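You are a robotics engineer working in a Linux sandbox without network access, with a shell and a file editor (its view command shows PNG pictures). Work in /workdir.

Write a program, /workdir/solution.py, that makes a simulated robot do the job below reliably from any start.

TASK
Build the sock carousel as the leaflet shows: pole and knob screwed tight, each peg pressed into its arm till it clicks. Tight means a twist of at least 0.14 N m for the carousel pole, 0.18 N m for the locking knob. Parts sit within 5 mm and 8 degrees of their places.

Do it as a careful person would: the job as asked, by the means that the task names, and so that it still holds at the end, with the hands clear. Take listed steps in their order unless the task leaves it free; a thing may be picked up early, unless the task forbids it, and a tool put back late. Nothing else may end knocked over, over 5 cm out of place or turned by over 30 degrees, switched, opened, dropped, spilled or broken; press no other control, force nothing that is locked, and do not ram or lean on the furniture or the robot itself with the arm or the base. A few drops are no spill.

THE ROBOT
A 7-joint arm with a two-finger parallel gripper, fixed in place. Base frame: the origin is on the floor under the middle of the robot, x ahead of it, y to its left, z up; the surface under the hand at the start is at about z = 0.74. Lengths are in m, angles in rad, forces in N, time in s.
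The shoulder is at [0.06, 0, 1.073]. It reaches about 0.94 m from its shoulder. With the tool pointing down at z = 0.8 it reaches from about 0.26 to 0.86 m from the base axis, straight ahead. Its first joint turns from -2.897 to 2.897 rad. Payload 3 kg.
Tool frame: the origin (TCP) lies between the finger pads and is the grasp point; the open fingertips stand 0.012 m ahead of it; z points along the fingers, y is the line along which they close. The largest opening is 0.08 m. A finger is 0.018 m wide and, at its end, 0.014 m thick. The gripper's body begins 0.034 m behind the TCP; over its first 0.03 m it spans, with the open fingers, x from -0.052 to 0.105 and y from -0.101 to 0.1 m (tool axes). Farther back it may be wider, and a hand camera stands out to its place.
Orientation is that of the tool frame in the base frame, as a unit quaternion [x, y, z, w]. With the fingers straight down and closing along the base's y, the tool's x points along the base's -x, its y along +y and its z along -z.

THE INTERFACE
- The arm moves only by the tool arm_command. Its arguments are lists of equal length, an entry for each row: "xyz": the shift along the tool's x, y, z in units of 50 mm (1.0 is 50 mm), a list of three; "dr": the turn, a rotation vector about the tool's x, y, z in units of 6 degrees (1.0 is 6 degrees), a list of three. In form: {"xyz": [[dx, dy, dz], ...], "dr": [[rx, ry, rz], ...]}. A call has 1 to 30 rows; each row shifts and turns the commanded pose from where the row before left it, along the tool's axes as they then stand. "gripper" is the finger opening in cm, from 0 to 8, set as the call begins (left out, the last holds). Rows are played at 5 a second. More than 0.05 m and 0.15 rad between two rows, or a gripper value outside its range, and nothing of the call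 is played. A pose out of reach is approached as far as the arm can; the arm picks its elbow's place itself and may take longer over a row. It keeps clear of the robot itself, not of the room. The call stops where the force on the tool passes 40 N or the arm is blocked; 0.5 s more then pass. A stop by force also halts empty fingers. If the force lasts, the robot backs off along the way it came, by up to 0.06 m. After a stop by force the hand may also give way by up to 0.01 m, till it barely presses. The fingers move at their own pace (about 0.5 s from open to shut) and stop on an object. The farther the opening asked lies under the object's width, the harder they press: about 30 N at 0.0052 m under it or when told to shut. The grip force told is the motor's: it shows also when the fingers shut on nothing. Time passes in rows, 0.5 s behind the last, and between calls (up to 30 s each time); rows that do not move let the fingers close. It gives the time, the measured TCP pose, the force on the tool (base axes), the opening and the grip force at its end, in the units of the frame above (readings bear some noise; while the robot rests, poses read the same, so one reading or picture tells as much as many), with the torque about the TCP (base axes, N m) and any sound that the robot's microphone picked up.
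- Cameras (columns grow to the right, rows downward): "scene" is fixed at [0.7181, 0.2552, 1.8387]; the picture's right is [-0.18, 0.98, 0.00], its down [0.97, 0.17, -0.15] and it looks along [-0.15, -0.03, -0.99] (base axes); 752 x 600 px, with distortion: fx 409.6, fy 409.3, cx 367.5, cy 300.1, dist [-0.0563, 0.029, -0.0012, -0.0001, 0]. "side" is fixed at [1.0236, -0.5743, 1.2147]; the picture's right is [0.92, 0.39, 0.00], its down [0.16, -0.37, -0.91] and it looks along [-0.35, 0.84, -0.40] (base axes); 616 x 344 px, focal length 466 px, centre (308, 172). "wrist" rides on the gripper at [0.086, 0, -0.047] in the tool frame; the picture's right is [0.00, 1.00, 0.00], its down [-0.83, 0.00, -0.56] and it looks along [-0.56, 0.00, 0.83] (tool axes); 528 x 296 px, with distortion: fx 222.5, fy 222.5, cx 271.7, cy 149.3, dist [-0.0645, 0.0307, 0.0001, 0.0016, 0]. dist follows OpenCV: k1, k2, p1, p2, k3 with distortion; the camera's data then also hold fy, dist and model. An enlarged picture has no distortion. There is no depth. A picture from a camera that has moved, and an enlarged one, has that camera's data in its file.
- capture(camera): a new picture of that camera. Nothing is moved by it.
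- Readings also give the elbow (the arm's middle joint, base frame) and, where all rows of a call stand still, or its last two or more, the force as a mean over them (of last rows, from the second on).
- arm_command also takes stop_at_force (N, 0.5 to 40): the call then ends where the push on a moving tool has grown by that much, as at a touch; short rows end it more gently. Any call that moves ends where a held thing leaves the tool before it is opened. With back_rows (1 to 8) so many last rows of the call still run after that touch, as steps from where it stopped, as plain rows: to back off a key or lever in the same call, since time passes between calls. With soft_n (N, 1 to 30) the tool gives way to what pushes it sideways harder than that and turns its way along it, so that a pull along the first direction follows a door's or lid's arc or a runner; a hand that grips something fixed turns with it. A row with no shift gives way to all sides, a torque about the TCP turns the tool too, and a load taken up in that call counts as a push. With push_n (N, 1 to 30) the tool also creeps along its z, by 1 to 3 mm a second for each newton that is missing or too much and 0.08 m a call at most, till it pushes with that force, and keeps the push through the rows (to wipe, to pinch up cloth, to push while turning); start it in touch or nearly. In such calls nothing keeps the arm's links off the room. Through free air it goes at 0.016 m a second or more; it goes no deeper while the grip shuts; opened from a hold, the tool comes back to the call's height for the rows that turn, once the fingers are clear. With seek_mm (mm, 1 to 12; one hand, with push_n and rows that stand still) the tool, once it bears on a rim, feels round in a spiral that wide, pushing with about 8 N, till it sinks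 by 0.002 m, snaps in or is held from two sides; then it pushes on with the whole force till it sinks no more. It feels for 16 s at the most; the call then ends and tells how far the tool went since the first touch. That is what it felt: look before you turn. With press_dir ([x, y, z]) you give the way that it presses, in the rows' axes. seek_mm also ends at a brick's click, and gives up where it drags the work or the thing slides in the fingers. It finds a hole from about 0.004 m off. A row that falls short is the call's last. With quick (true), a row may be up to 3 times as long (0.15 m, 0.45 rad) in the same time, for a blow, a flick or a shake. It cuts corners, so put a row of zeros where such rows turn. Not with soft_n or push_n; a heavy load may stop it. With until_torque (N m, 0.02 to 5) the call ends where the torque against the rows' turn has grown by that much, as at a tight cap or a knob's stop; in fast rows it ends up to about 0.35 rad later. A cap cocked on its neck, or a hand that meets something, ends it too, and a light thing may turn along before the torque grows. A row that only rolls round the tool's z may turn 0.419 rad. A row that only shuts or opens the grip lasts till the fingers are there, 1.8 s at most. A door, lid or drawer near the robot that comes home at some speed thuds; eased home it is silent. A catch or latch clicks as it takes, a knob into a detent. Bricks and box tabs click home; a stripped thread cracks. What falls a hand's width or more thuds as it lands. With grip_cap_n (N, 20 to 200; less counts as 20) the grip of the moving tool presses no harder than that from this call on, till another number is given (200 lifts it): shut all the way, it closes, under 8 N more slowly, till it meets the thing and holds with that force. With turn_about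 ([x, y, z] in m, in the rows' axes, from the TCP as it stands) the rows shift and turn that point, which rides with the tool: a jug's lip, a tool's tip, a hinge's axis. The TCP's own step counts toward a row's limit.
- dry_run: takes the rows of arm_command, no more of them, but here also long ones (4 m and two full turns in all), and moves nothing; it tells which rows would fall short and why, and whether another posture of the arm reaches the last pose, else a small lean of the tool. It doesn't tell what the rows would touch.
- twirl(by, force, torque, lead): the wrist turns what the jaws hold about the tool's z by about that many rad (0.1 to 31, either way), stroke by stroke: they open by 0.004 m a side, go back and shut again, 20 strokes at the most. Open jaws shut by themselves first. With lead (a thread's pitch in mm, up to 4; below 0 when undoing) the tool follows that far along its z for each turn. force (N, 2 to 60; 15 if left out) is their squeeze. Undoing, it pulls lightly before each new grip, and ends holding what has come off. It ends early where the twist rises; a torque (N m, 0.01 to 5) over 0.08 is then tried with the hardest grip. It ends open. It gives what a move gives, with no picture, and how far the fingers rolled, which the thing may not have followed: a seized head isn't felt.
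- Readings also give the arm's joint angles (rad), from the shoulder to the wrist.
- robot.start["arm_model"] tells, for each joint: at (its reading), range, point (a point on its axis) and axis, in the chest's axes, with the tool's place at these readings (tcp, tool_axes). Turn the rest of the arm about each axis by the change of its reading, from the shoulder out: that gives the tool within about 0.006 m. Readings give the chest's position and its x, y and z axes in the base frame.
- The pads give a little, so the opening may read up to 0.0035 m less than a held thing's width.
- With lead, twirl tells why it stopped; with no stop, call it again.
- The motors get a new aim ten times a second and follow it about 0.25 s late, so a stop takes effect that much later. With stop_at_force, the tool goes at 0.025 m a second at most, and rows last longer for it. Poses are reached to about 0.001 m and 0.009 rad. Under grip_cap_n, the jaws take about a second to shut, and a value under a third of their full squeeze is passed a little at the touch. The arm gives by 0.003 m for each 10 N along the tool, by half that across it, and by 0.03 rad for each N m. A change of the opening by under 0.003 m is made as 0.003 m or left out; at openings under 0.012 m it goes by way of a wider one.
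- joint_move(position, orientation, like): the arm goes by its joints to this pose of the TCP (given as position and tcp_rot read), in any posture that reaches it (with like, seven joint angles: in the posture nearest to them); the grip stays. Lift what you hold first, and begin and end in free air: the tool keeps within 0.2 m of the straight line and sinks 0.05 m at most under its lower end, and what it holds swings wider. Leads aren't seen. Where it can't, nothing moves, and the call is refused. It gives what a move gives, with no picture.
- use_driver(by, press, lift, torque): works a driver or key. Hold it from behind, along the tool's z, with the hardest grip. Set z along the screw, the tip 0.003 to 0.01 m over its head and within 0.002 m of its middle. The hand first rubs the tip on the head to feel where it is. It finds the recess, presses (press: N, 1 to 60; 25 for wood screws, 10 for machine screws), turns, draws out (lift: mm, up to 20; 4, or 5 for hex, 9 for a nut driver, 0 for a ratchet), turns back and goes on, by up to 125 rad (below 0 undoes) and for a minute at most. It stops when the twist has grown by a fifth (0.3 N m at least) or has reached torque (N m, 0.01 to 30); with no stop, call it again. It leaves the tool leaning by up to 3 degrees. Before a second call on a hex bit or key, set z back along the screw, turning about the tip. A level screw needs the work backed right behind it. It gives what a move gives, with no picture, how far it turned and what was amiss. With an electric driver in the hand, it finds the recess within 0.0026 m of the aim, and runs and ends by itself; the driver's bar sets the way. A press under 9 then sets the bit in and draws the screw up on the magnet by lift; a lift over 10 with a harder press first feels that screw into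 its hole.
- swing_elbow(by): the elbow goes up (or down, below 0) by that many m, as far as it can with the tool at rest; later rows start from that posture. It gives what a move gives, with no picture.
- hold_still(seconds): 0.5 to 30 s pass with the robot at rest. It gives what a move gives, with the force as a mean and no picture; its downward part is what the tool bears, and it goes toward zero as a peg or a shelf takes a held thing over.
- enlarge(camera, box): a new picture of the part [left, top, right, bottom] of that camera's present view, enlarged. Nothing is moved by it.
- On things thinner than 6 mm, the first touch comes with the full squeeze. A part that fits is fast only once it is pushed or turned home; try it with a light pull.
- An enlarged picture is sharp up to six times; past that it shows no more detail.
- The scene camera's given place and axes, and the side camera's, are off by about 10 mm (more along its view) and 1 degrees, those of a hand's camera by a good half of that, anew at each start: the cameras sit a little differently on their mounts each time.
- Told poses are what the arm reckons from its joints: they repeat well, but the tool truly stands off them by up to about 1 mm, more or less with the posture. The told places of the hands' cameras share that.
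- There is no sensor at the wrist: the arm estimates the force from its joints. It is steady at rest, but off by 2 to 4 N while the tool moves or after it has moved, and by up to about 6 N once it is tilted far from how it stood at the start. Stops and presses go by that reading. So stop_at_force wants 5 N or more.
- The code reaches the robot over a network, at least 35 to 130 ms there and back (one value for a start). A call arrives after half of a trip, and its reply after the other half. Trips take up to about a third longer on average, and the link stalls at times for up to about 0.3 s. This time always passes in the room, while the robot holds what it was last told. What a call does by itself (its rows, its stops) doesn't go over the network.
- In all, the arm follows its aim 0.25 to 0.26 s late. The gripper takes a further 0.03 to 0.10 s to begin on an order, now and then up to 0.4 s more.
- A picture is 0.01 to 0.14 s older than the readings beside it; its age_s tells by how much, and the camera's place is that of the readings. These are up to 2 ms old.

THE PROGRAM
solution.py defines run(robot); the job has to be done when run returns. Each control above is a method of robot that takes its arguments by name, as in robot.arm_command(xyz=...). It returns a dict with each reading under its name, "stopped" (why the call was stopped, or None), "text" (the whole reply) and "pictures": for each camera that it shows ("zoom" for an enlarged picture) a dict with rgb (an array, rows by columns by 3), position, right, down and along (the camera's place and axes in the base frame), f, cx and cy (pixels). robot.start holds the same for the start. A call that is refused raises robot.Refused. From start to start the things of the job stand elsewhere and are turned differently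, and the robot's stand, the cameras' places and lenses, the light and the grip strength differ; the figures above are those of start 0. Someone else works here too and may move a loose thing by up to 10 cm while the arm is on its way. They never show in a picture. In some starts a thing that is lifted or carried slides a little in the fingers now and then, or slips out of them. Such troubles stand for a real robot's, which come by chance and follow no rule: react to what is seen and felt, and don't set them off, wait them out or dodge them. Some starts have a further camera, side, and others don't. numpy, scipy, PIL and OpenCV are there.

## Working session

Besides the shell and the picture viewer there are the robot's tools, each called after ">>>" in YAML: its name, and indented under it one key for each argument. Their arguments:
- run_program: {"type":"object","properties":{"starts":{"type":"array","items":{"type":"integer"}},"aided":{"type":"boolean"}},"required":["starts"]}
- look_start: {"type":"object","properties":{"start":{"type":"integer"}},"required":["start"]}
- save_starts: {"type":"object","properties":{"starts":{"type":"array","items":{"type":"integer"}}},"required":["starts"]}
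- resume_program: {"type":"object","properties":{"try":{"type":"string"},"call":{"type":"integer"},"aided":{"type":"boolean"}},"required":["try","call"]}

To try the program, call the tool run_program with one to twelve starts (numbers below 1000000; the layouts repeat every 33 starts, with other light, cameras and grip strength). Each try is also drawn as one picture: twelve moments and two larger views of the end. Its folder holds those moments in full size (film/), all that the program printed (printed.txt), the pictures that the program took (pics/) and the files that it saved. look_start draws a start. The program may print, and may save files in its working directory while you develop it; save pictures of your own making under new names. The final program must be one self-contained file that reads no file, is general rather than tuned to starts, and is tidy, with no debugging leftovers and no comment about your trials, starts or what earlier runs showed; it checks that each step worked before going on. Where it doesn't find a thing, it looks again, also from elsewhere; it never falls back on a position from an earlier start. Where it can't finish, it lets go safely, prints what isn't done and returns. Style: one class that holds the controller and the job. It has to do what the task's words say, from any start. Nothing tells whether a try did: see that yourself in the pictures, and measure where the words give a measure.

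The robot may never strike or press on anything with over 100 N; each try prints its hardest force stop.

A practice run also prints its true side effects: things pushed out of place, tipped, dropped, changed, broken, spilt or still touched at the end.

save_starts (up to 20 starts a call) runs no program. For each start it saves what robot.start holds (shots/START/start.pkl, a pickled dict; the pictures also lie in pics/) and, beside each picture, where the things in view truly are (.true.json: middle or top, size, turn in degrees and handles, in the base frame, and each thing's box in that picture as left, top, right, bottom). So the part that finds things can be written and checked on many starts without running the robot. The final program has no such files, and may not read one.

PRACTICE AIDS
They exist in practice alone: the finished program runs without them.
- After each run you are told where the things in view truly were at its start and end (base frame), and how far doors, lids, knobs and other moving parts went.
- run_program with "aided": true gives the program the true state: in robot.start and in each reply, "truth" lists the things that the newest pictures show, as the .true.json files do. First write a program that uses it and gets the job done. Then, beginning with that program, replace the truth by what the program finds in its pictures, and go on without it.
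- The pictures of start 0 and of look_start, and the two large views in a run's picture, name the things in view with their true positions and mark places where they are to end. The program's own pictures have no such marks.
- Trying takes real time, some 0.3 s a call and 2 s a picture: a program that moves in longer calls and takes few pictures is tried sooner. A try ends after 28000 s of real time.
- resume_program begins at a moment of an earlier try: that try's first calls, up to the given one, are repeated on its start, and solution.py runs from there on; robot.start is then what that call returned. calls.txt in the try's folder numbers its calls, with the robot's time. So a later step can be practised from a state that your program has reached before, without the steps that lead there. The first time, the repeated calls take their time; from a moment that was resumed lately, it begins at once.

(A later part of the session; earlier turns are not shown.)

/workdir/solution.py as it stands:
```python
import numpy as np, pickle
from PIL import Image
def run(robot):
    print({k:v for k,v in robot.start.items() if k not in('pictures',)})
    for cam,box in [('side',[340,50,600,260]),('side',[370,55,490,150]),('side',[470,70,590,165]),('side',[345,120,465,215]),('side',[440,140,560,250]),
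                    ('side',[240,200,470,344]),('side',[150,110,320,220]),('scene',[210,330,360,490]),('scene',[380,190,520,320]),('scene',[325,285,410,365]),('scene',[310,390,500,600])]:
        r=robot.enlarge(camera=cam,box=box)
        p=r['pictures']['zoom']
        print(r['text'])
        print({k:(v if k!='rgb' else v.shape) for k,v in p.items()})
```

View /workdir/v/a.png

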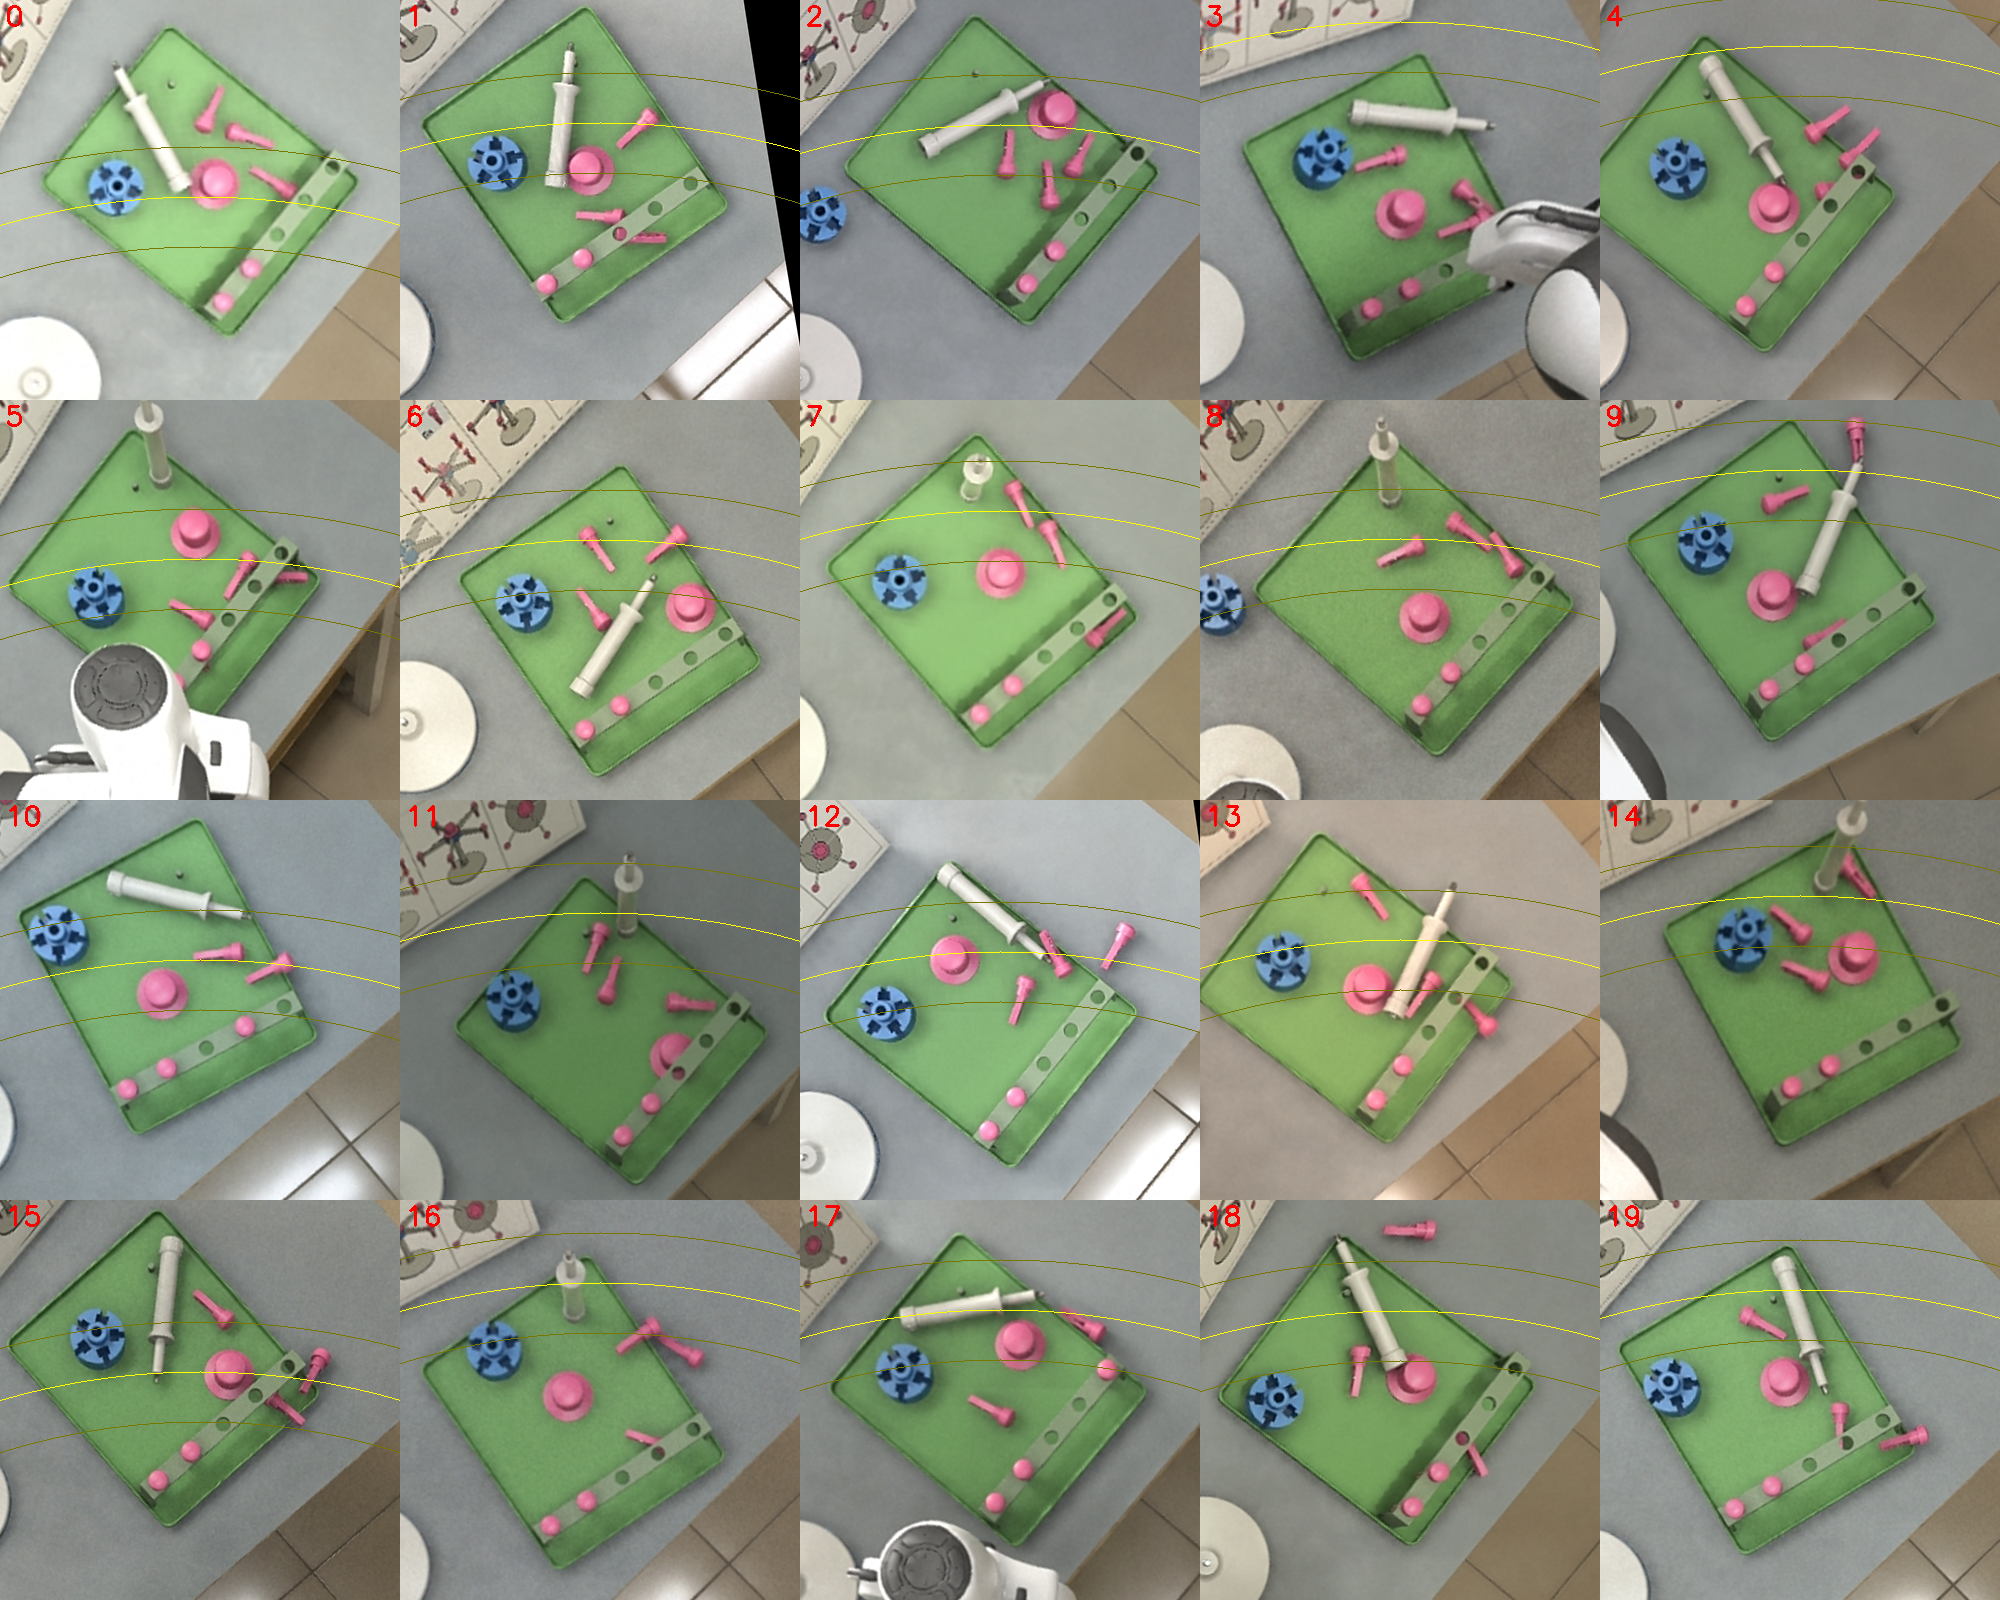

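```bash
cd /workdir; mkdir -p x; cat > x/base.py <<'EOF'
import numpy as np, pickle, time, os
from scipy.spatial.transform import Rotation as Rot
np.set_printoptions(precision=4,suppress=True,linewidth=160)
def T_of(p,R):
    T=np.eye(4);T[:3,:3]=R;T[:3,3]=p;return T
def down(yaw,tilt=0,roll=0):
    """tool x points along azimuth yaw (deg); tilt about tool y"""
    R0=np.array([[1,0,0],[0,-1,0],[0,0,-1.]])
    return Rot.from_euler('z',yaw,degrees=True).as_matrix()@R0@Rot.from_euler('y',tilt,degrees=True).as_matrix()@Rot.from_euler('x',roll,degrees=True).as_matrix()
class X:
    def __init__(s,robot):
        s.r=robot;s.last=robot.start;s.log=[]
    @property
    def T(s): return T_of(s.last['position'],Rot.from_quat(s.last['tcp_rot']).as_matrix())
    def rows(s,A,B,step=.04,ang=.12,n=None):
        d=B[:3,3]-A[:3,3];w=Rot.from_matrix(A[:3,:3].T@B[:3,:3]).as_rotvec()
        n=n or max(1,int(np.ceil(max(np.linalg.norm(d)/step,np.linalg.norm(w)/ang))))
        xyz=[];dr=[];R=A[:3,:3]
        for i in range(n):
            xyz.append((R.T@d/n/.05).tolist());dr.append((np.degrees(w/n)/6).tolist());R=R@Rot.from_rotvec(w/n).as_matrix()
        return xyz,dr
    def cmd(s,**k):
        s.last=s.r.arm_command(**k);return s.last
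    def go(s,p,R=None,step=.04,ang=.12,**k):
        B=T_of(p,s.T[:3,:3] if R is None else R)
        xyz,dr=s.rows(s.T,B,step,ang)
        for i in range(0,len(xyz),30): s.cmd(xyz=xyz[i:i+30],dr=dr[i:i+30],**k)
        e=s.T[:3,3]-B[:3,3];w=Rot.from_matrix(B[:3,:3].T@s.T[:3,:3]).as_rotvec()
        print('go',np.array(p),'err mm',e*1e3,'rad',w,'F',s.last['wrist_force'],s.last['stopped'],'t',s.last['time_s'])
        return s.last
    def jm(s,p,R,**k):
        s.last=s.r.joint_move(position=list(map(float,p)),orientation=Rot.from_matrix(R).as_quat().tolist(),**k)
        e=s.T[:3,3]-p;w=Rot.from_matrix(R.T@s.T[:3,:3]).as_rotvec()
        print('jm',np.array(p),'err mm',e*1e3,'rad',w,'q',s.last['joint angles'],s.last['stopped'],'t',s.last['time_s'])
    def grip(s,cm,**k):
        s.cmd(xyz=[[0,0,0]],dr=[[0,0,0]],gripper=cm,**k);print('grip',cm,s.last['opening'],s.last['grasp_force'],s.last['wrist_force'])
    def zoomat(s,cam,P,half,name=None):
        if cam=='wrist':
            T=s.T;pos=T[:3,3]+T[:3,:3]@[.0866,0,-.0467];ax=T[:3,:3]@np.array([[0,1,0],[-.8263,0,-.5632],[-.5632,0,.8263]]).T
            p=s.r.start['pictures']['wrist']
        else:
            p=s.r.start['pictures'][cam];pos=p['position'];ax=np.array([p['right'],p['down'],p['along']]).T
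        d=ax.T@(np.array(P)-pos);H,W=p['rgb'].shape[:2]
        u=p['f']*d[0]/d[2]+p['cx'];v=p['f']*d[1]/d[2]+p['cy'];h=max(p['f']*half/d[2],H/12);w=h*W/H
        h=min(h,H/2);w=min(w,W/2)
        u=np.clip(u,w,W-w);v=np.clip(v,h,H-h)
        r=s.r.enlarge(camera=cam,box=[int(u-w),int(v-h),int(u+w),int(v+h)])
        s.keep(name,cam,r['pictures']['zoom'],r);return r
    def cap(s,cam,name=None):
        r=s.r.capture(camera=cam);s.keep(name,cam,r['pictures'][cam],r);return r
    def keep(s,name,cam,p,r):
        s.log.append(dict(name=name,cam=cam,pic=p,T=s.T,q=s.last['joint angles'],opening=s.last['opening'],truth=r.get('truth')))
    def look(s,P,dist,yaw,pitch=0,jm=True):
        """wrist camera looks at P from dist; pitch 0 = camera axis vertical"""
        R=down(yaw,34.3+pitch);al=R@[-.5632,0,.8263]
        p=np.array(P)-al*dist-R@[.0866,0,-.0467]
        s.jm(p,R) if jm else s.go(p,R)
    def save(s,f='log.pkl'): pickle.dump(s.log,open(f,'wb'))
def find(r,name): return [t for t in r['truth'] if t['name']==name]
EOF
cat > x/e1.py <<'EOF'
def run(robot):
    x=X(robot);t0=time.time()
    print(os.getcwd(),os.listdir('.'),os.path.exists('/workdir/x'),os.cpu_count())
    r=x.go(x.T[:3,3]+[0.05,-0.05,0.0]);print(r['text']);print(list(r),list(r.get('pictures',{})),time.time()-t0)
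    for i in range(3):
        x.go(x.T[:3,3]+[0.002,0,0.0])
    r=robot.dry_run(xyz=[[0,0,0],[-10,0,0]],dr=[[0,0,0],[0,0,0]]);print(r)
    for o in (8,4,2,0):
        x.grip(o);x.cap('wrist','fing%d'%o)
    x.grip(8)
    foot=np.array([.609,.243,.77]);hub=np.array([.846,.159,.775]);
    for nm,P,half in [('foot',foot,.03),('arm',np.array([.374,.433,.755]),.06),('hub',hub,.04)]:
        for yaw,pitch in [(200,0),(110,0),(20,-30),(200,-30),(290,-30),(200,-60),(110,-60)]:
            try: x.look(P,.2,yaw,pitch)
            except robot.Refused as e: print('refused',nm,yaw,pitch,e);continue
            x.zoomat('wrist',P,half,f'{nm}_{yaw}_{pitch}')
            print(time.time()-t0)
    print(x.last['text'])
    x.save()
EOF
cat x/base.py x/e1.py > solution.py
```

```text
(no output)
```

>>> run_program:
  starts: [0]
  aided: true

```text
start 0: the program ran to its end; ended at 80 s after 54 calls; force stops 0; side effects: none; picture: runs/003_start0/film.png
truly, at the start (base frame, m): weighted carousel foot middle [0.609, 0.243, 0.761], turned -83.0 degrees; slotted hub middle [0.846, 0.159, 0.764], turned 114.0 degrees; carousel arm middle [0.318, 0.336, 0.755], turned -30.0 degrees; carousel arm middle [0.346, 0.384, 0.755], turned -30.0 degrees; carousel arm middle [0.374, 0.433, 0.755], turned -30.0 degrees; carousel arm middle [0.403, 0.481, 0.755], turned -30.0 degrees; carousel arm middle [0.431, 0.529, 0.755], turned -30.0 degrees; carousel pole middle [0.923, 0.125, 0.759], turned -148.0 degrees; locking knob middle [0.859, 0.041, 0.76], turned -36.0 degrees; swivel peg middle [0.717, 0.033, 0.777], turned -36.0 degrees; swivel peg middle [0.758, 0.003, 0.777], turned -36.0 degrees; swivel peg middle [0.916, 0.002, 0.752], turned -105.0 degrees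; swivel peg middle [0.865, -0.028, 0.752], turned 61.0 degrees; swivel peg middle [0.947, 0.05, 0.752], turned -22.0 degrees; green arm tray middle [0.374, 0.433, 0.746], turned -30.0 degrees
truly, at the end (base frame, m): weighted carousel foot middle [0.609, 0.243, 0.761], turned -83.0 degrees; slotted hub middle [0.846, 0.159, 0.764], turned 114.0 degrees; carousel arm middle [0.318, 0.336, 0.755], turned -30.0 degrees; carousel arm middle [0.346, 0.384, 0.755], turned -30.0 degrees; carousel arm middle [0.374, 0.433, 0.755], turned -30.0 degrees; carousel arm middle [0.403, 0.481, 0.755], turned -30.0 degrees; carousel arm middle [0.431, 0.529, 0.755], turned -30.0 degrees; carousel pole middle [0.923, 0.125, 0.759], turned -148.0 degrees; locking knob middle [0.859, 0.041, 0.76], turned -36.0 degrees; swivel peg middle [0.717, 0.033, 0.777], turned -36.0 degrees; swivel peg middle [0.758, 0.003, 0.777], turned -36.0 degrees; swivel peg middle [0.916, 0.002, 0.752], turned -105.0 degrees; swivel peg middle [0.865, -0.028, 0.752], turned 61.0 degrees; swivel peg middle [0.947, 0.05, 0.752], turned -22.0 degrees; green peg tray middle [0.86, 0.059, 0.767], turned -36.0 degrees; leaflet middle [0.992, 0.378, 0.873], turned -27.0 degrees
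ad [-0.0002  0.0034 -0.0026] q [0.635, 0.661, 0.213, 1.639, 0.143, 1.395, 0.424] None t 36.5
24.884256839752197
jm [0.3895 0.3904 0.8676] err mm [ 0.0065 -0.4319 -0.1164] rad [ 0.0008  0.0005 -0.0002] q [0.33, 0.255, 0.475, 2.414, 1.1, 0.478, 1.009] None t 38.8
26.679028749465942
jm [0.39   0.4388 0.8752] err mm [0.4527 0.2592 0.5213] rad [ 0.0026  0.0026 -0.0009] q [-0.113, 0.574, 1.038, 2.215, -0.845, 0.726, -1.983] None t 43.7
29.87598967552185
jm [0.358  0.4272 0.8752] err mm [-0.0527  0.1408  0.0213] rad [-0.0054  0.0012  0.0008] q [0.867, 0.26, 0.086, 2.283, 0.042, 0.661, 0.567] None t 48.1
32.96794867515564
jm [0.3798 0.417  0.8752] err mm [ 0.2592 -0.0527  0.2213] rad [-0.002   0.0022 -0.0025] q [-0.073, 0.494, 1.0, 2.238, -0.696, 0.798, -0.506] None t 50.6
35.03197193145752
jm [0.3036 0.4074 0.8505] err mm [ 0.6629 -0.39   -0.5392] rad [-0.0006 -0.0002  0.0007] q [-0.983, -0.405, 2.114, 2.669, -0.143, -0.045, 1.014] None t 53.6
37.20960998535156
jm [0.3484 0.5034 0.8505] err mm [-0.19    0.6371  0.0608] rad [-0.0009 -0.0034  0.0023] q [-0.993, -1.189, 1.899, 1.785, 0.775, 1.29, 1.869] None t 56.3
39.46609449386597
refused hub 200 0 it found no way there; nothing moved
refused hub 110 0 it found no way there; nothing moved
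jm [0.862  0.1648 0.8952] err mm [0.0527 0.0592 0.1213] rad [0.0007 0.0002 0.0053] q [-2.737, -1.253, 2.548, 0.623, 0.597, 1.292, -3.426] None t 64.6
45.070592641830444
jm [0.83   0.1532 0.8952] err mm [ 0.2473  0.0408 -0.1787] rad [-0.0003 -0.004  -0.001 ] q [-2.615, -1.292, 2.203, 0.688, 0.878, 1.489, -0.367] None t 69.6
48.5443160533905
jm [0.8518 0.143  0.8952] err mm [-0.0408  0.5473 -0.2787] rad [ 0.0007  0.0026 -0.0007] q [-2.58, -1.548, 1.529, 0.609, 1.522, 1.583, -1.97] None t 72.7
50.62444448471069
jm [0.7756 0.1334 0.8705] err mm [-0.1371  0.51   -0.8392] rad [ 0.0001 -0.004   0.0005] q [-2.032, -1.176, 1.974, 1.7, 1.611, 0.862, -1.005] None t 75.4
52.77007460594177
jm [0.8204 0.2294 0.8705] err mm [-0.19    0.0371  0.3608] rad [-0.0012  0.0007 -0.0022] q [-2.293, -1.436, 1.932, 0.817, 0.775, 1.307, 1.401] None t 79.6
55.5421724319458
time_s: 79.6
position: [0.8202, 0.2294, 0.8709]
tcp_rot: [0.558, 0.799, -0.127, 0.182]
wrist_force: [-0.4, -0.6, -0.2]
wrist_torque: [-0.07, -0.11, 0.08]
opening: 0.0801
grasp_force: 0.0
joint angles: [-2.293, -1.436, 1.932, 0.817, 0.775, 1.307, 1.401]
elbow: [0.3281, 0.1871, 1.0861]
chest position: [0.0001, -0.0001, 1.0729]
chest axes: [[1.0, 0.0, 0.0], [0.0, 1.0, 0.0], [0.0, 0.0, 1.0]]
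```

```bash
cd /workdir; head -c 3800 runs/003_start0/printed.txt | cut -c1-600; ls runs/003_start0 runs/003_start0/pics | head -20; head -12 runs/003_start0/calls.txt | cut -c1-200
cat > showlog.py <<'EOF'
import pickle,sys,cv2,numpy as np,re
L=pickle.load(open(sys.argv[1],'rb'));pat=sys.argv[2];cols=int(sys.argv[3]);sc=float(sys.argv[4]) if len(sys.argv)>4 else 1
ims=[]
for i,e in enumerate(L):
    if re.search(pat,str(e['name'])):
        im=cv2.resize(e['pic']['rgb'],None,fx=sc,fy=sc,interpolation=cv2.INTER_CUBIC).copy();cv2.putText(im,f"{i} {e['name']}",(3,14),0,.5,(255,255,0),1);ims.append(im)
h=max(i.shape[0] for i in ims);w=max(i.shape[1] for i in ims);M=np.zeros((h*((len(ims)+cols-1)//cols),w*cols,3),np.uint8)
for k,i in enumerate(ims): M[k//cols*h:k//cols*h+i.shape[0],k%cols*w:k%cols*w+i.shape[1]]=i
cv2.imwrite('v/a.png',M[...,::-1])
EOF
python3 showlog.py runs/003_start0/log.pkl '.' 4 0.9
```

```text
/workdir/runs/003_start0 ['.link', 'solution.py', 'printed.txt', 'pics'] True 2
go [0.3848 0.3695 1.0558] err mm [-0.4 -0.8  0.2] rad [-0.002  0.002  0.   ] F [0.0, -1.1, -0.7] None t 1.0
time_s: 1.0
position: [0.3844, 0.3687, 1.056]
tcp_rot: [0.0, 1.0, 0.001, -0.001]
wrist_force: [0.0, -1.1, -0.7]
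wrist_torque: [0.15, 0.03, -0.01]
opening: 0.0801
grasp_force: 0.1
joint angles: [0.915, -0.152, -0.065, 2.283, -0.009, 1.007, 0.855]
elbow: [0.0849, 0.024, 1.3981]
joints allow a turn about the tool's z of: [1.222, -4.538]
chest position: [0.0001, -0.0002, 1.0729]
chest axes: [[1.0, 0.0, 0.0], [0.0, 1.0, 0.0001], [0.0, -0.0001, 1.0]]
['stopped', 'text', 'time_s', 'position', 'tcp_rot', 'wrist_force', 'wrist_torque', 'opening', 'grasp_force', 'joint angles', 'elbow', "joints allow a turn about the tool's z of", 'chest position', 'chest axes', 'truth', 'pictures'] [] 0.7130811214447021
go [0.3864 0.3687 1.056 ] err mm [-0.1  0.9  0.4] rad [ 0.002 -0.002  0.   ] F [-0.5, -0.3, -0.6] None t 1.8
go [0.3883 0.3696 1.0564] err mm [ 0.5  0.3 -0.1] rad [0. 0. 0.] F [-0.8, -0.8, -1.1] None t 2.6
go [0.3908 0.3699 1.0563] err mm [-0.7 -0.8  0. ] rad [0. 0. 0.] F [-0.6, -0.4, -1.2] None t 3.4
{'stopped': None, 'text': 'would fall short: row 2 (row 2: the arm is stretched; short by 0.141 m and 0.0 rad; no clear posture reaches the last pose from here)', 'would fall short': 'row 2 (row 2: the arm is stretched; short by 0.141 m and 0.0 rad; no clear posture reaches the last pose from here)', 'truth': [{'name': 'weighted carousel foot', 'centre': [0.609, 0.243, 0.761], 'size': [0.16, 0.16, 0.042], 'yaw': -83.0, 'tilt': 0, 'foot_top_z': [0.74, 0.782]}, {'name': 'slotted hub', 'centre': [0.846, 0.159, 0.764], 'size': [0.064, 0.064, 0.04], 'yaw': 114.0, 'tilt': 0, 'foot_top_z': [0.744, 0.
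grip 8 0.0801 0.1 [-0.8, 0.1, -1.0]
grip 4 0.0399 0.0 [-0.8, 0.1, -1.0]
grip 2 0.0201 0.2 [-0.8, 0.1, -1.0]
g
runs/003_start0:
calls.txt
film
film.png
log.pkl
pics
printed.txt
solution.py

runs/003_start0/pics:
000_scene.json
000_scene.png
000_side.json
000_side.png
000_wrist.json
000_wrist.png
007_wrist.json
007_wrist.png
010_wrist.json
010_wrist.png
1 1.0 s arm_command
2 1.8 s arm_command
3 2.6 s arm_command
4 3.4 s arm_command
5 3.6 s dry_run
6 4.4 s arm_command
7 4.5 s capture
8 5.7 s arm_command
9 5.9 s capture
10 6.9 s arm_command
11 7.0 s capture
12 8.0 s arm_command
```

View /workdir/v/a.png

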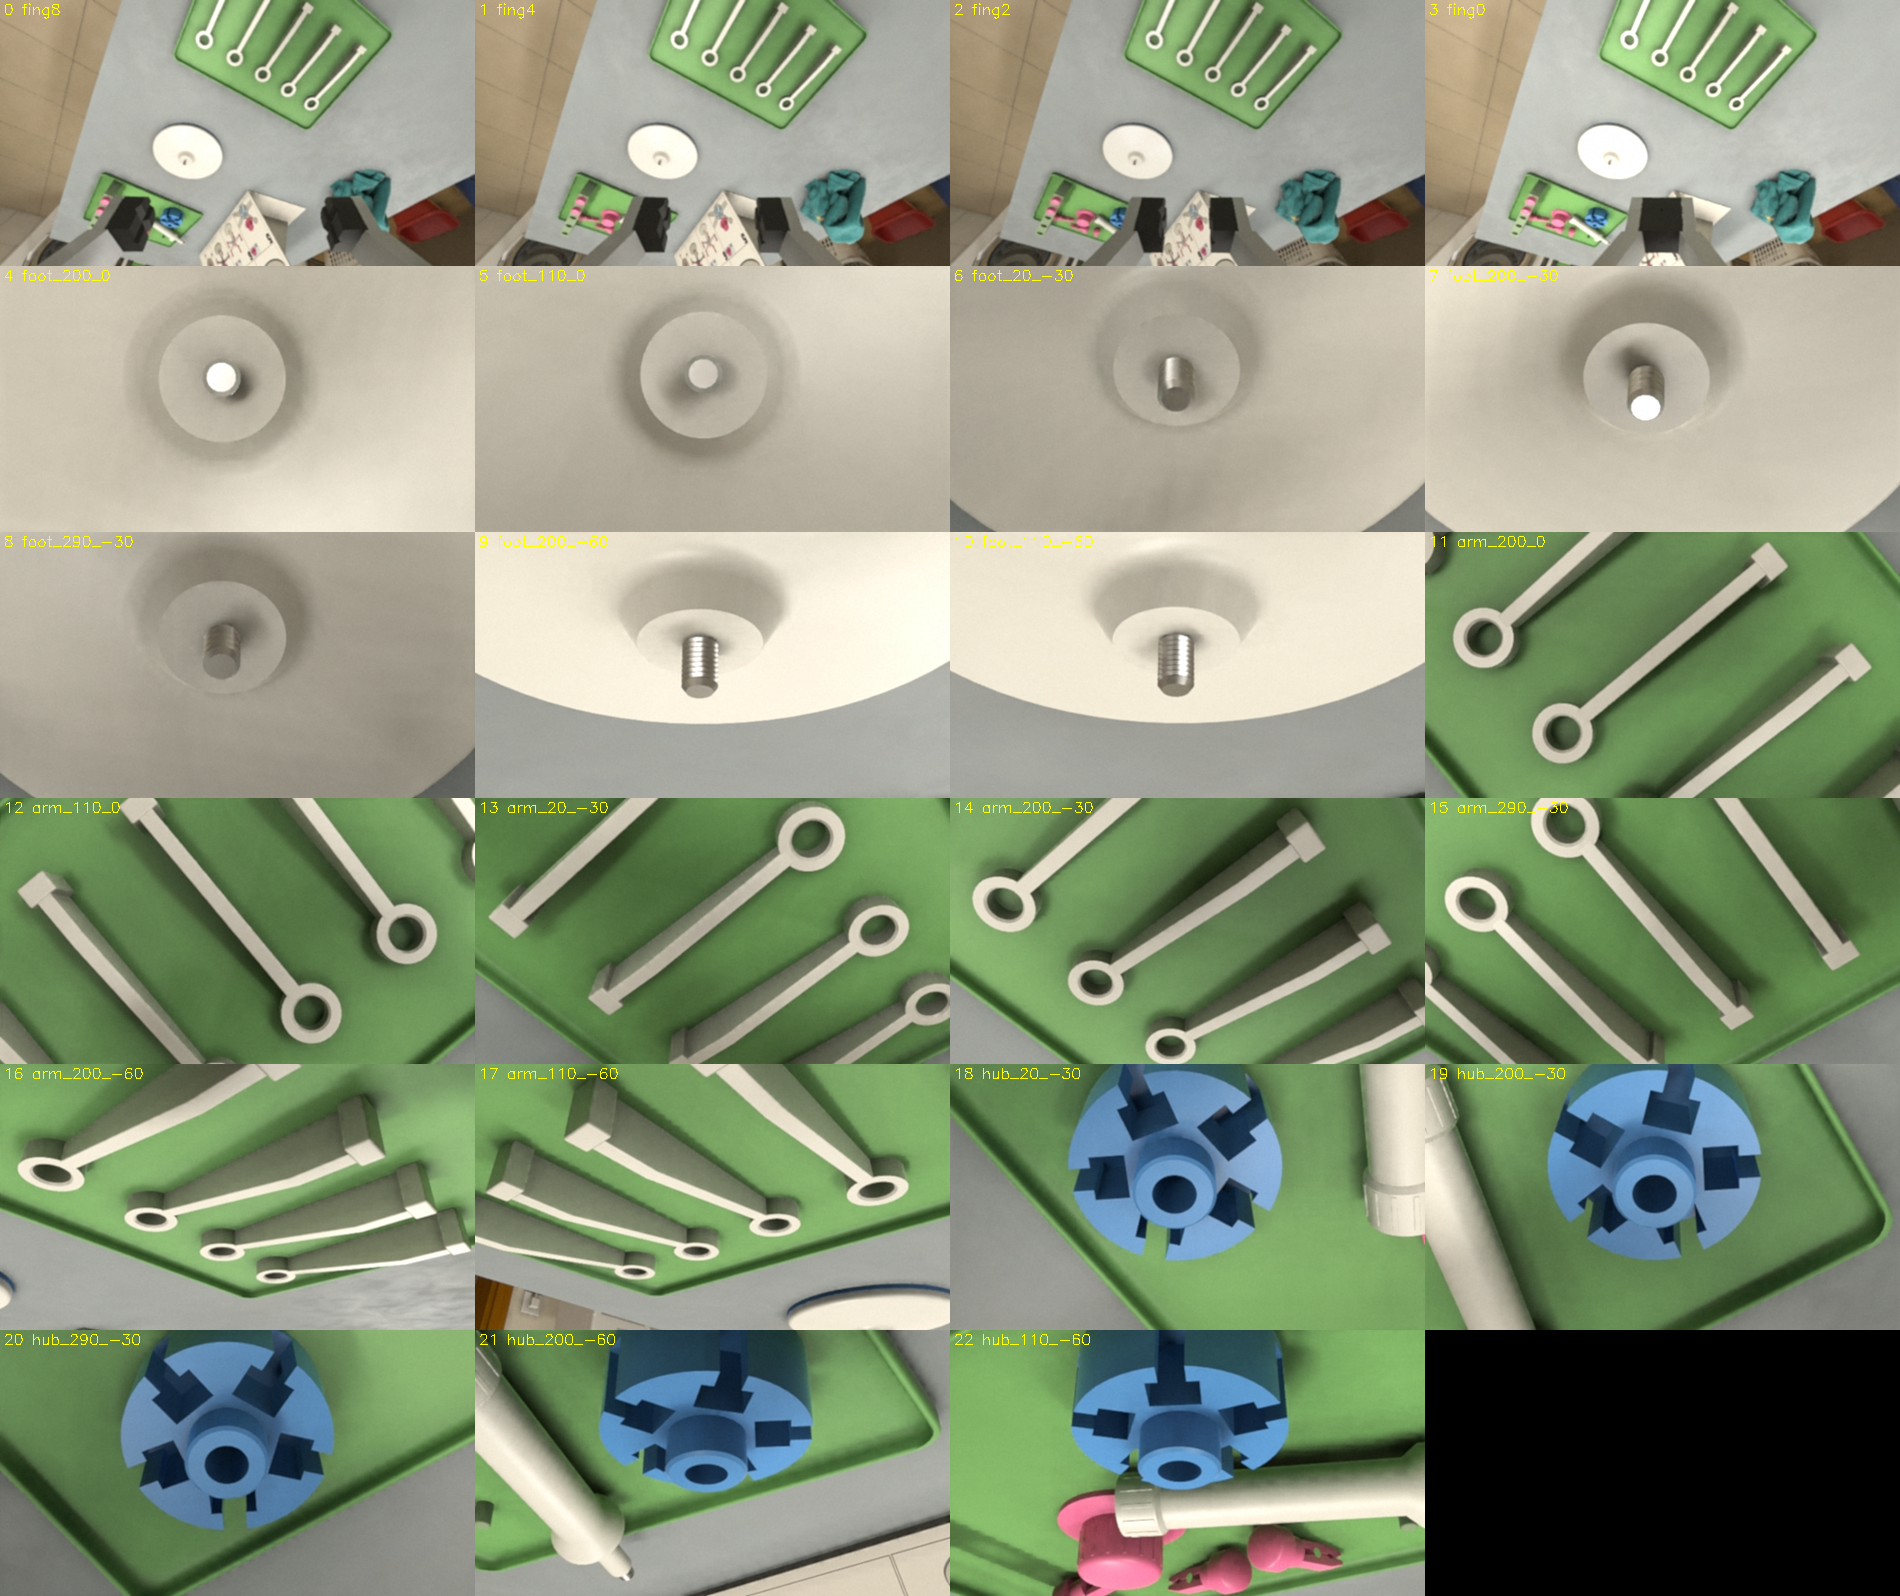

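```bash
cd /workdir; cat > x/kin.py <<'EOF'
DH=[(0,0,0),(0,0,-np.pi/2),(0,.316,np.pi/2),(.0825,0,np.pi/2),(-.0825,.384,-np.pi/2),(0,0,np.pi/2),(.088,.207,np.pi/2)]
SH=np.array([.06,0,1.073])
LO=np.array([-2.862,-1.728,-2.862,.105,-2.862,-.576,-3.648]);HI=np.array([2.862,1.728,2.862,3.037,2.862,3.124,2.077])
def Rz(a):
    a=np.asarray(a,float);R=np.zeros(a.shape+(3,3));c,s=np.cos(a),np.sin(a)
    R[...,0,0]=c;R[...,1,1]=c;R[...,0,1]=-s;R[...,1,0]=s;R[...,2,2]=1;return R
def Rx(a): return Rot.from_rotvec([a,0,0]).as_matrix()
RX=[Rx(d[2]) for d in DH]
Q7=np.pi
def fk(q):
    q=np.asarray(q,float);th=q*[1,1,1,-1,1,-1,1]+[0,0,0,0,0,np.pi,Q7]
    R=np.eye(3);p=SH;out=[]
    for i,(a,d,_) in enumerate(DH):
        p=p+R[...,:,0]*a;R=R@RX[i]@Rz(th[...,i]);p=p+R[...,:,2]*d;out.append((p,R))
    return out
def ik(p,R,n=60):
    q7=np.linspace(LO[6],HI[6],n)
    R6=R@Rz(-(q7+Q7))@RX[6].T;W=p-R[:,2]*.207-R6[:,:,0]*.088
    v=np.einsum('nji,nj->ni',R6,SH-W);L=np.linalg.norm(v,axis=1)
    l1,l2=np.hypot(.316,.0825),np.hypot(.384,.0825);off=np.arctan2(.0825,.316)+np.arctan2(.0825,.384)
    with np.errstate(invalid='ignore'):
        q4=np.arccos((L*L-l1*l1-l2*l2)/(2*l1*l2))+off
        v4=np.einsum('nji,j->ni',RX[3]@Rz(-q4),np.array([-.0825,0,-.316]))-[-.0825,.384,0]
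        a,b=v4[:,0],v4[:,1];sols=[]
        ph=np.arctan2(v[:,1],v[:,0]);s=np.arcsin(b/np.hypot(v[:,0],v[:,1]))
    for t6 in(s-ph,np.pi-s-ph):
        v5=np.einsum('nij,nj->ni',RX[5]@Rz(t6),v);q5=np.arctan2(-v5[:,1]*np.sign(a),v5[:,0]*np.sign(a))
        R3=R6@np.swapaxes(RX[3]@Rz(-q4)@RX[4]@Rz(q5)@RX[5]@Rz(t6),1,2)
        for sg in(1,-1):
            q2=sg*np.arccos(np.clip(R3[:,2,2],-1,1));q1=np.arctan2(sg*R3[:,1,2],sg*R3[:,0,2]);q3=np.arctan2(sg*R3[:,2,1],-sg*R3[:,2,0])
            sols.append(np.stack([q1,q2,q3,q4,q5,(np.pi-t6+1.8)%(2*np.pi)-1.8,q7],1))
    Q=np.vstack(sols);return Q[np.all((Q>=LO)&(Q<=HI),1)]
def bestq(p,R,q0=None):
    Q=ik(np.array(p),R,240)
    if not len(Q): return None
    m=np.minimum(Q-LO,HI-Q);c=Q[:,2]**2+.3*Q[:,4]**2+(np.maximum(0,.3-m)**2).sum(1)*50
    return Q[np.argmin(c)]
EOF
cat > t.py <<'EOF'
exec(open('x/base.py').read());exec(open('x/kin.py').read())
L=pickle.load(open('runs/003_start0/log.pkl','rb'))
for e in L[3::2]:
    p,R=fk(e['q'])[-1];print((p-e['T'][:3,3])*1e3,Rot.from_matrix(R.T@e['T'][:3,:3]).as_rotvec())
    Q=ik(p,R,200);print('  ',len(Q),max(np.abs(fk(q)[-1][0]-p).max()+np.abs(fk(q)[-1][1]-R).max() for q in Q),np.abs(Q-e['q']).max(1).min(),bestq(p,R))
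    pic=e['pic'];T=e['T'];print('     cam',T[:3,:3].T@(pic['position']-T[:3,3]),T[:3,:3].T@pic['along'])
EOF
python3 t.py
```

```text
[ 0.3898 -0.2829  0.6095] [ 0.0016  0.0002 -0.0011]
   118 1.9418060909215384e-15 0.06702503988841424 [ 0.7709 -0.138   0.0663  2.267   0.0118  1.011   0.8314]
     cam [ 0.0863 -0.0004 -0.0465] [-0.5632  0.0011  0.8263]
[-0.1331  0.5181  0.0434] [-0.0005  0.0005  0.0006]
   98 1.27675647831893e-15 0.01814464201877898 [0.0946 0.4754 0.1224 1.9502 0.6873 0.9351 0.9512]
     cam [ 0.0864 -0.0007 -0.0466] [-0.563   0.0001  0.8264]
[0.0406 0.1233 0.1334] [-0.0005 -0.      0.0009]
   92 1.5404344466674047e-15 0.02715725539621737 [0.4058 0.3836 0.0122 2.0301 0.0021 0.8047 0.0649]
     cam [ 0.0864 -0.0002 -0.0466] [-0.5629  0.0016  0.8265]
[-0.093   0.6771  0.1762] [0.0013 0.0003 0.0033]
   215 1.9984014443252818e-15 0.01488922326128772 [ 0.6097  0.2723 -0.1468  2.567   0.114  -0.1414  0.017 ]
     cam [ 0.0863 -0.0009 -0.0465] [-0.5628  0.0017  0.8266]
[-0.076  -0.3872  0.2929] [-0.0002 -0.0011  0.0002]
   70 1.0547118733938987e-15 0.034640699723640395 [0.7987 0.6503 0.0168 1.6348 0.2507 1.4125 0.3523]
     cam [ 0.0864 -0.0002 -0.0467] [-0.5621 -0.0005  0.8271]
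[-0.3207 -0.2492 -0.3612] [0.0009 0.0028 0.0002]
   94 2.192690473634684e-15 0.006106253391294225 [ 0.9408  0.2886 -0.0109  2.2733 -0.0739  0.5174 -2.4982]
     cam [ 0.0864 -0.0003 -0.0462] [-0.5633  0.0008  0.8263]
[-0.4757 -0.4457 -0.3359] [ 0.0006 -0.0013 -0.0006]
   95 1.6735744734486246e-15 0.009719332830356642 [ 0.9597  0.264  -0.0318  2.279  -0.093   0.646  -0.9172]
     cam [ 0.0867  0.0001 -0.0461] [-0.5622 -0.0016  0.827 ]
[-0.0333  0.103   0.1458] [-0.0005 -0.0005  0.0006]
   55 1.2212453270876722e-15 0.012468446660610089 [ 0.4309  0.7852  0.8387  1.7749 -0.8687  1.3517 -3.4085]
     cam [ 0.0861 -0.0003 -0.0468] [-0.5614  0.0008  0.8276]
[-0.1902  0.4538 -0.5367] [0.0018 0.0002 0.0018]
   27 1.0824674490095276e-15 0.008855489552893392 [ 0.1991  1.119  -0.0002  0.7389 -0.0085  1.354  -0.1507]
     cam [ 0.0864 -0.0009 -0.0468] [-0.5635  0.0022  0.8261]
[-0.0689  0.0121 -0.1246] [ 0.0013 -0.0012  0.0014]
   94 2.3314683517128287e-15 0.0601994876583023 [ 0.1198  0.6626  0.0765  1.8191  0.1485  0.2192 -0.3184]
     cam [ 0.0863 -0.0008 -0.0468] [-0.5619  0.0024  0.8273]
```

```bash
cd /workdir; cat >> x/kin.py <<'EOF'
def _look(s,P,dist,yaw,pitch=0):
    R=down(yaw,34.3+pitch);al=R@[-.5632,0,.8263]
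    p=np.array(P)-al*dist-R@[.0866,0,-.0467]
    return s.jq(p,R)
def _jq(s,p,R):
    q=bestq(p,R)
    if q is None: print('no ik');return False
    try: s.jm(np.array(p),R,like=q.tolist())
    except s.r.Refused as e: print('refused',e);return False
    return True
X.look=_look;X.jq=_jq
EOF
cat > x/e2.py <<'EOF'
def run(robot):
    x=X(robot)
    p0=np.array([.5,.25,1.0]);x.jq(p0,down(200));R=down(200)
    def step(d,n=1,z=0,**k):
        a=x.T
        x.cmd(xyz=[list(np.array(d)/n/50)]*n+[[0,0,0]]*z,dr=[[0,0,0]]*(n+z),**k)
        print('step',d,n,z,k,'moved',a[:3,:3].T@(x.T[:3,3]-a[:3,3])*1e3,'total',R.T@(x.T[:3,3]-p0)*1e3,Rot.from_matrix(R.T@x.T[:3,:3]).as_rotvec()*1e3,x.last['wrist_force'],x.last['time_s'])
    for i in range(2): step([0,0,0])
    step([0,0,0],1,5)
    for i in range(5): step([.3,0,0])
    for i in range(4): step([0,.5,0],1,2)
    for i in range(3): step([0,0,1])
    step([20,0,0]);step([-20,0,0]);step([20,0,0],5,3);step([-20,0,0],5,3);step([0,20,0],5,3);step([0,-20,0],5,3)
    step([0,0,30],1,0,stop_at_force=6);step([0,0,-30],8,3)
    r=robot.hold_still(seconds=1);x.last=r;print(r['position'])
    tr=x.cap('scene')['truth']
    for t in tr: print(t['name'],t['centre'],t['yaw'],t['tilt'])
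    pole=np.array([.743,.141,.759]);knob=np.array([.631,.138,.76])
    pegs=[np.array(t['centre']) for t in tr if t['name']=='swivel peg']
    for nm,P,half,views in [('pole',pole,.06,[(20,-34),(190,-34),(100,-10),(280,-50)]),('knob',knob,.035,[(20,-34),(190,-10),(190,-60),(100,-55)]),
            ('peg2',pegs[2],.03,[(20,-34),(190,-10),(100,-34),(280,-34),(190,-65)]),('peg3',pegs[3],.03,[(20,-34),(190,-10),(100,-34),(280,-34)]),('rack',(pegs[0]+pegs[1])/2,.04,[(220,-70),(130,-60),(220,0),(40,-50)])]:
        for yaw,pitch in views:
            if x.look(P,.22,yaw,pitch):
                x.zoomat('wrist',P,half,f'{nm}_{yaw}_{pitch}')
                if nm in('rack','knob'): x.cap('wrist',f'full{nm}_{yaw}_{pitch}')
    sp=robot.start['pictures']['side'];P=sp['position']+sp['along']*.62;P[2]=.98;az=np.degrees(np.arctan2(sp['along'][1],sp['along'][0]));print(P,az)
    for dy in(0,90,180):
        if x.jq(P,down(az+dy)):
            x.zoomat('side',P+[0,0,.08],.13,f'hand{dy}');x.zoomat('side',P+[0,0,.015],.04,f'handz{dy}')
    for o in(8,3,0):
        x.grip(o)
        for sg in ((1,-1) if o else (1,)): x.zoomat('wrist',x.T[:3,3]+x.T[:3,1]*sg*(o/200+.005*(o>0)),.018,f'fing{o}_{sg}')
    x.save()
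EOF
cat x/base.py x/kin.py x/e2.py > solution.py
```

```text
(no output)
```

>>> run_program:
  starts: [3]
  aided: true

```text
start 3: the program ran to its end; ended at 144 s after 93 calls; force stops 0; side effects: none; picture: runs/004_start3/film.png
truly, at the start (base frame, m): weighted carousel foot middle [0.442, 0.372, 0.761], turned 133.0 degrees; slotted hub middle [0.669, 0.248, 0.764], turned -50.0 degrees; carousel arm middle [0.212, 0.47, 0.755], turned -33.0 degrees; carousel arm middle [0.242, 0.517, 0.755], turned -33.0 degrees; carousel arm middle [0.273, 0.563, 0.755], turned -33.0 degrees; carousel arm middle [0.304, 0.61, 0.755], turned -33.0 degrees; carousel arm middle [0.334, 0.657, 0.755], turned -33.0 degrees; carousel pole middle [0.743, 0.141, 0.759], turned 96.0 degrees; locking knob middle [0.631, 0.138, 0.76], turned -50.0 degrees; swivel peg middle [0.491, 0.164, 0.777], turned -50.0 degrees; swivel peg middle [0.524, 0.126, 0.777], turned -50.0 degrees; swivel peg middle [0.685, 0.178, 0.752], turned 118.0 degrees; swivel peg middle [0.63, 0.063, 0.752], turned 122.0 degrees; swivel peg middle [0.665, 0.057, 0.753], turned 154.0 degrees; green peg tray middle [0.636, 0.155, 0.767], turned -50.0 degrees
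truly, at the end (base frame, m): weighted carousel foot middle [0.442, 0.372, 0.761], turned 133.0 degrees; slotted hub middle [0.669, 0.248, 0.764], turned -50.0 degrees; carousel arm middle [0.212, 0.47, 0.755], turned -33.0 degrees; carousel arm middle [0.242, 0.517, 0.755], turned -33.0 degrees; carousel arm middle [0.273, 0.563, 0.755], turned -33.0 degrees; carousel arm middle [0.304, 0.61, 0.755], turned -33.0 degrees; carousel arm middle [0.334, 0.657, 0.755], turned -33.0 degrees; carousel pole middle [0.743, 0.141, 0.759], turned 96.0 degrees; locking knob middle [0.631, 0.138, 0.76], turned -50.0 degrees; swivel peg middle [0.491, 0.164, 0.777], turned -50.0 degrees; swivel peg middle [0.524, 0.126, 0.777], turned -50.0 degrees; swivel peg middle [0.685, 0.178, 0.752], turned 118.0 degrees; swivel peg middle [0.63, 0.063, 0.752], turned 122.0 degrees; swivel peg middle [0.665, 0.057, 0.753], turned 154.0 degrees; green arm tray middle [0.273, 0.563, 0.746], turned -33.0 degrees
, 1.653, -0.033, 0.859, -3.19] None t 72.3
jm [0.7063 0.1817 0.8905] err mm [-0.4628 -0.1492 -0.269 ] rad [0.0011 0.0007 0.0007] q [0.264, 0.873, 0.0, 1.162, 0.035, 1.531, 0.08] None t 77.6
jm [0.6786 0.214  0.8873] err mm [-0.7451  0.2598 -0.3795] rad [-0.0003 -0.0024  0.006 ] q [0.367, 0.539, -0.037, 1.801, 0.03, 0.801, 1.716] None t 80.6
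jm [0.6914 0.142  0.8873] err mm [ 0.1451 -0.6598  0.3205] rad [-0.0002 -0.0024 -0.004 ] q [0.185, 0.52, 0.038, 1.833, -0.03, 0.791, -1.508] None t 85.8
jm [0.5855 0.1605 0.8491] err mm [ 0.2081 -0.254   0.0913] rad [ 0.0021 -0.0002 -0.0004] q [0.483, 0.393, -0.119, 2.505, 0.229, -0.284, -0.026] None t 88.7
jm [0.6644 0.0755 0.8873] err mm [ 0.0108 -0.1166  0.3205] rad [ 0.0009  0.001  -0.0026] q [0.002, 0.424, 0.126, 1.998, -0.077, 0.717, -3.32] None t 93.9
jm [0.6513 0.0667 0.8905] err mm [ 0.0372 -0.0492  0.231 ] rad [-0.0036  0.0004  0.0037] q [0.162, 0.602, -0.052, 1.634, 0.007, 1.332, -0.061] None t 99.2
jm [0.6236 0.099  0.8873] err mm [ 0.2549  0.5598 -0.2795] rad [ 0.0013 -0.0037 -0.0024] q [0.157, 0.335, 0.017, 2.136, -0.007, 0.672, 1.574] None t 102.2
jm [0.6364 0.027  0.8873] err mm [-0.2549  0.0402  0.1205] rad [0.0023 0.0006 0.0004] q [0.003, 0.344, 0.045, 2.124, -0.035, 0.672, -1.672] None t 107.4
jm [0.4239 0.0749 0.8649] err mm [-0.0075  0.0424 -0.2327] rad [-0.0006 -0.0018 -0.003 ] q [0.162, -0.061, 0.093, 2.791, 2.131, 0.305, -2.519] None t 111.1
jm [0.4482 0.2156 0.8825] err mm [-0.1382 -0.2255 -0.1457] rad [ 0.0005 -0.0018 -0.0042] q [2.033, 0.344, -1.379, 2.609, -0.253, 0.464, 1.763] None t 117.8
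jm [0.5422 0.1741 0.9096] err mm [ 0.2923 -0.0232 -0.2161] rad [ 0.0018  0.0028 -0.0005] q [0.422, 0.442, -0.016, 1.859, -0.161, 1.424, -0.222] None t 121.4
jm [0.563  0.1916 0.897 ] err mm [-0.3126  0.0194 -0.1517] rad [-0.0021 -0.0001  0.0045] q [0.251, 0.346, 0.143, 2.046, -0.155, 1.021, -3.346] None t 126.5
[0.1761 0.4207 0.98  ] -18.018632341948006
jm [0.1761 0.4207 0.98  ] err mm [ 0.168 -0.302 -0.3  ] rad [ 0.0039 -0.0006 -0.0013] q [1.306, -0.202, -0.005, 2.557, -0.002, 0.784, -1.525] None t 130.0
jm [0.1761 0.4207 0.98  ] err mm [ 0.268 -0.202 -0.3  ] rad [ 0.0049  0.0035 -0.0007] q [1.288, -0.202, 0.012, 2.557, 0.009, 0.784, -3.105] None t 133.1
jm [0.1761 0.4207 0.98  ] err mm [-0.032  0.398  0.3  ] rad [-0.0003 -0.002   0.0007] q [1.258, -0.201, 0.044, 2.552, 0.009, 0.791, 1.611] None t 140.3
grip 8 0.0801 0.0 [-1.5, 1.1, 1.6]
grip 3 0.0297 0.2 [-1.5, 1.1, 1.6]
grip 0 0.0 25.2 [-1.5, 1.1, 1.7]
```

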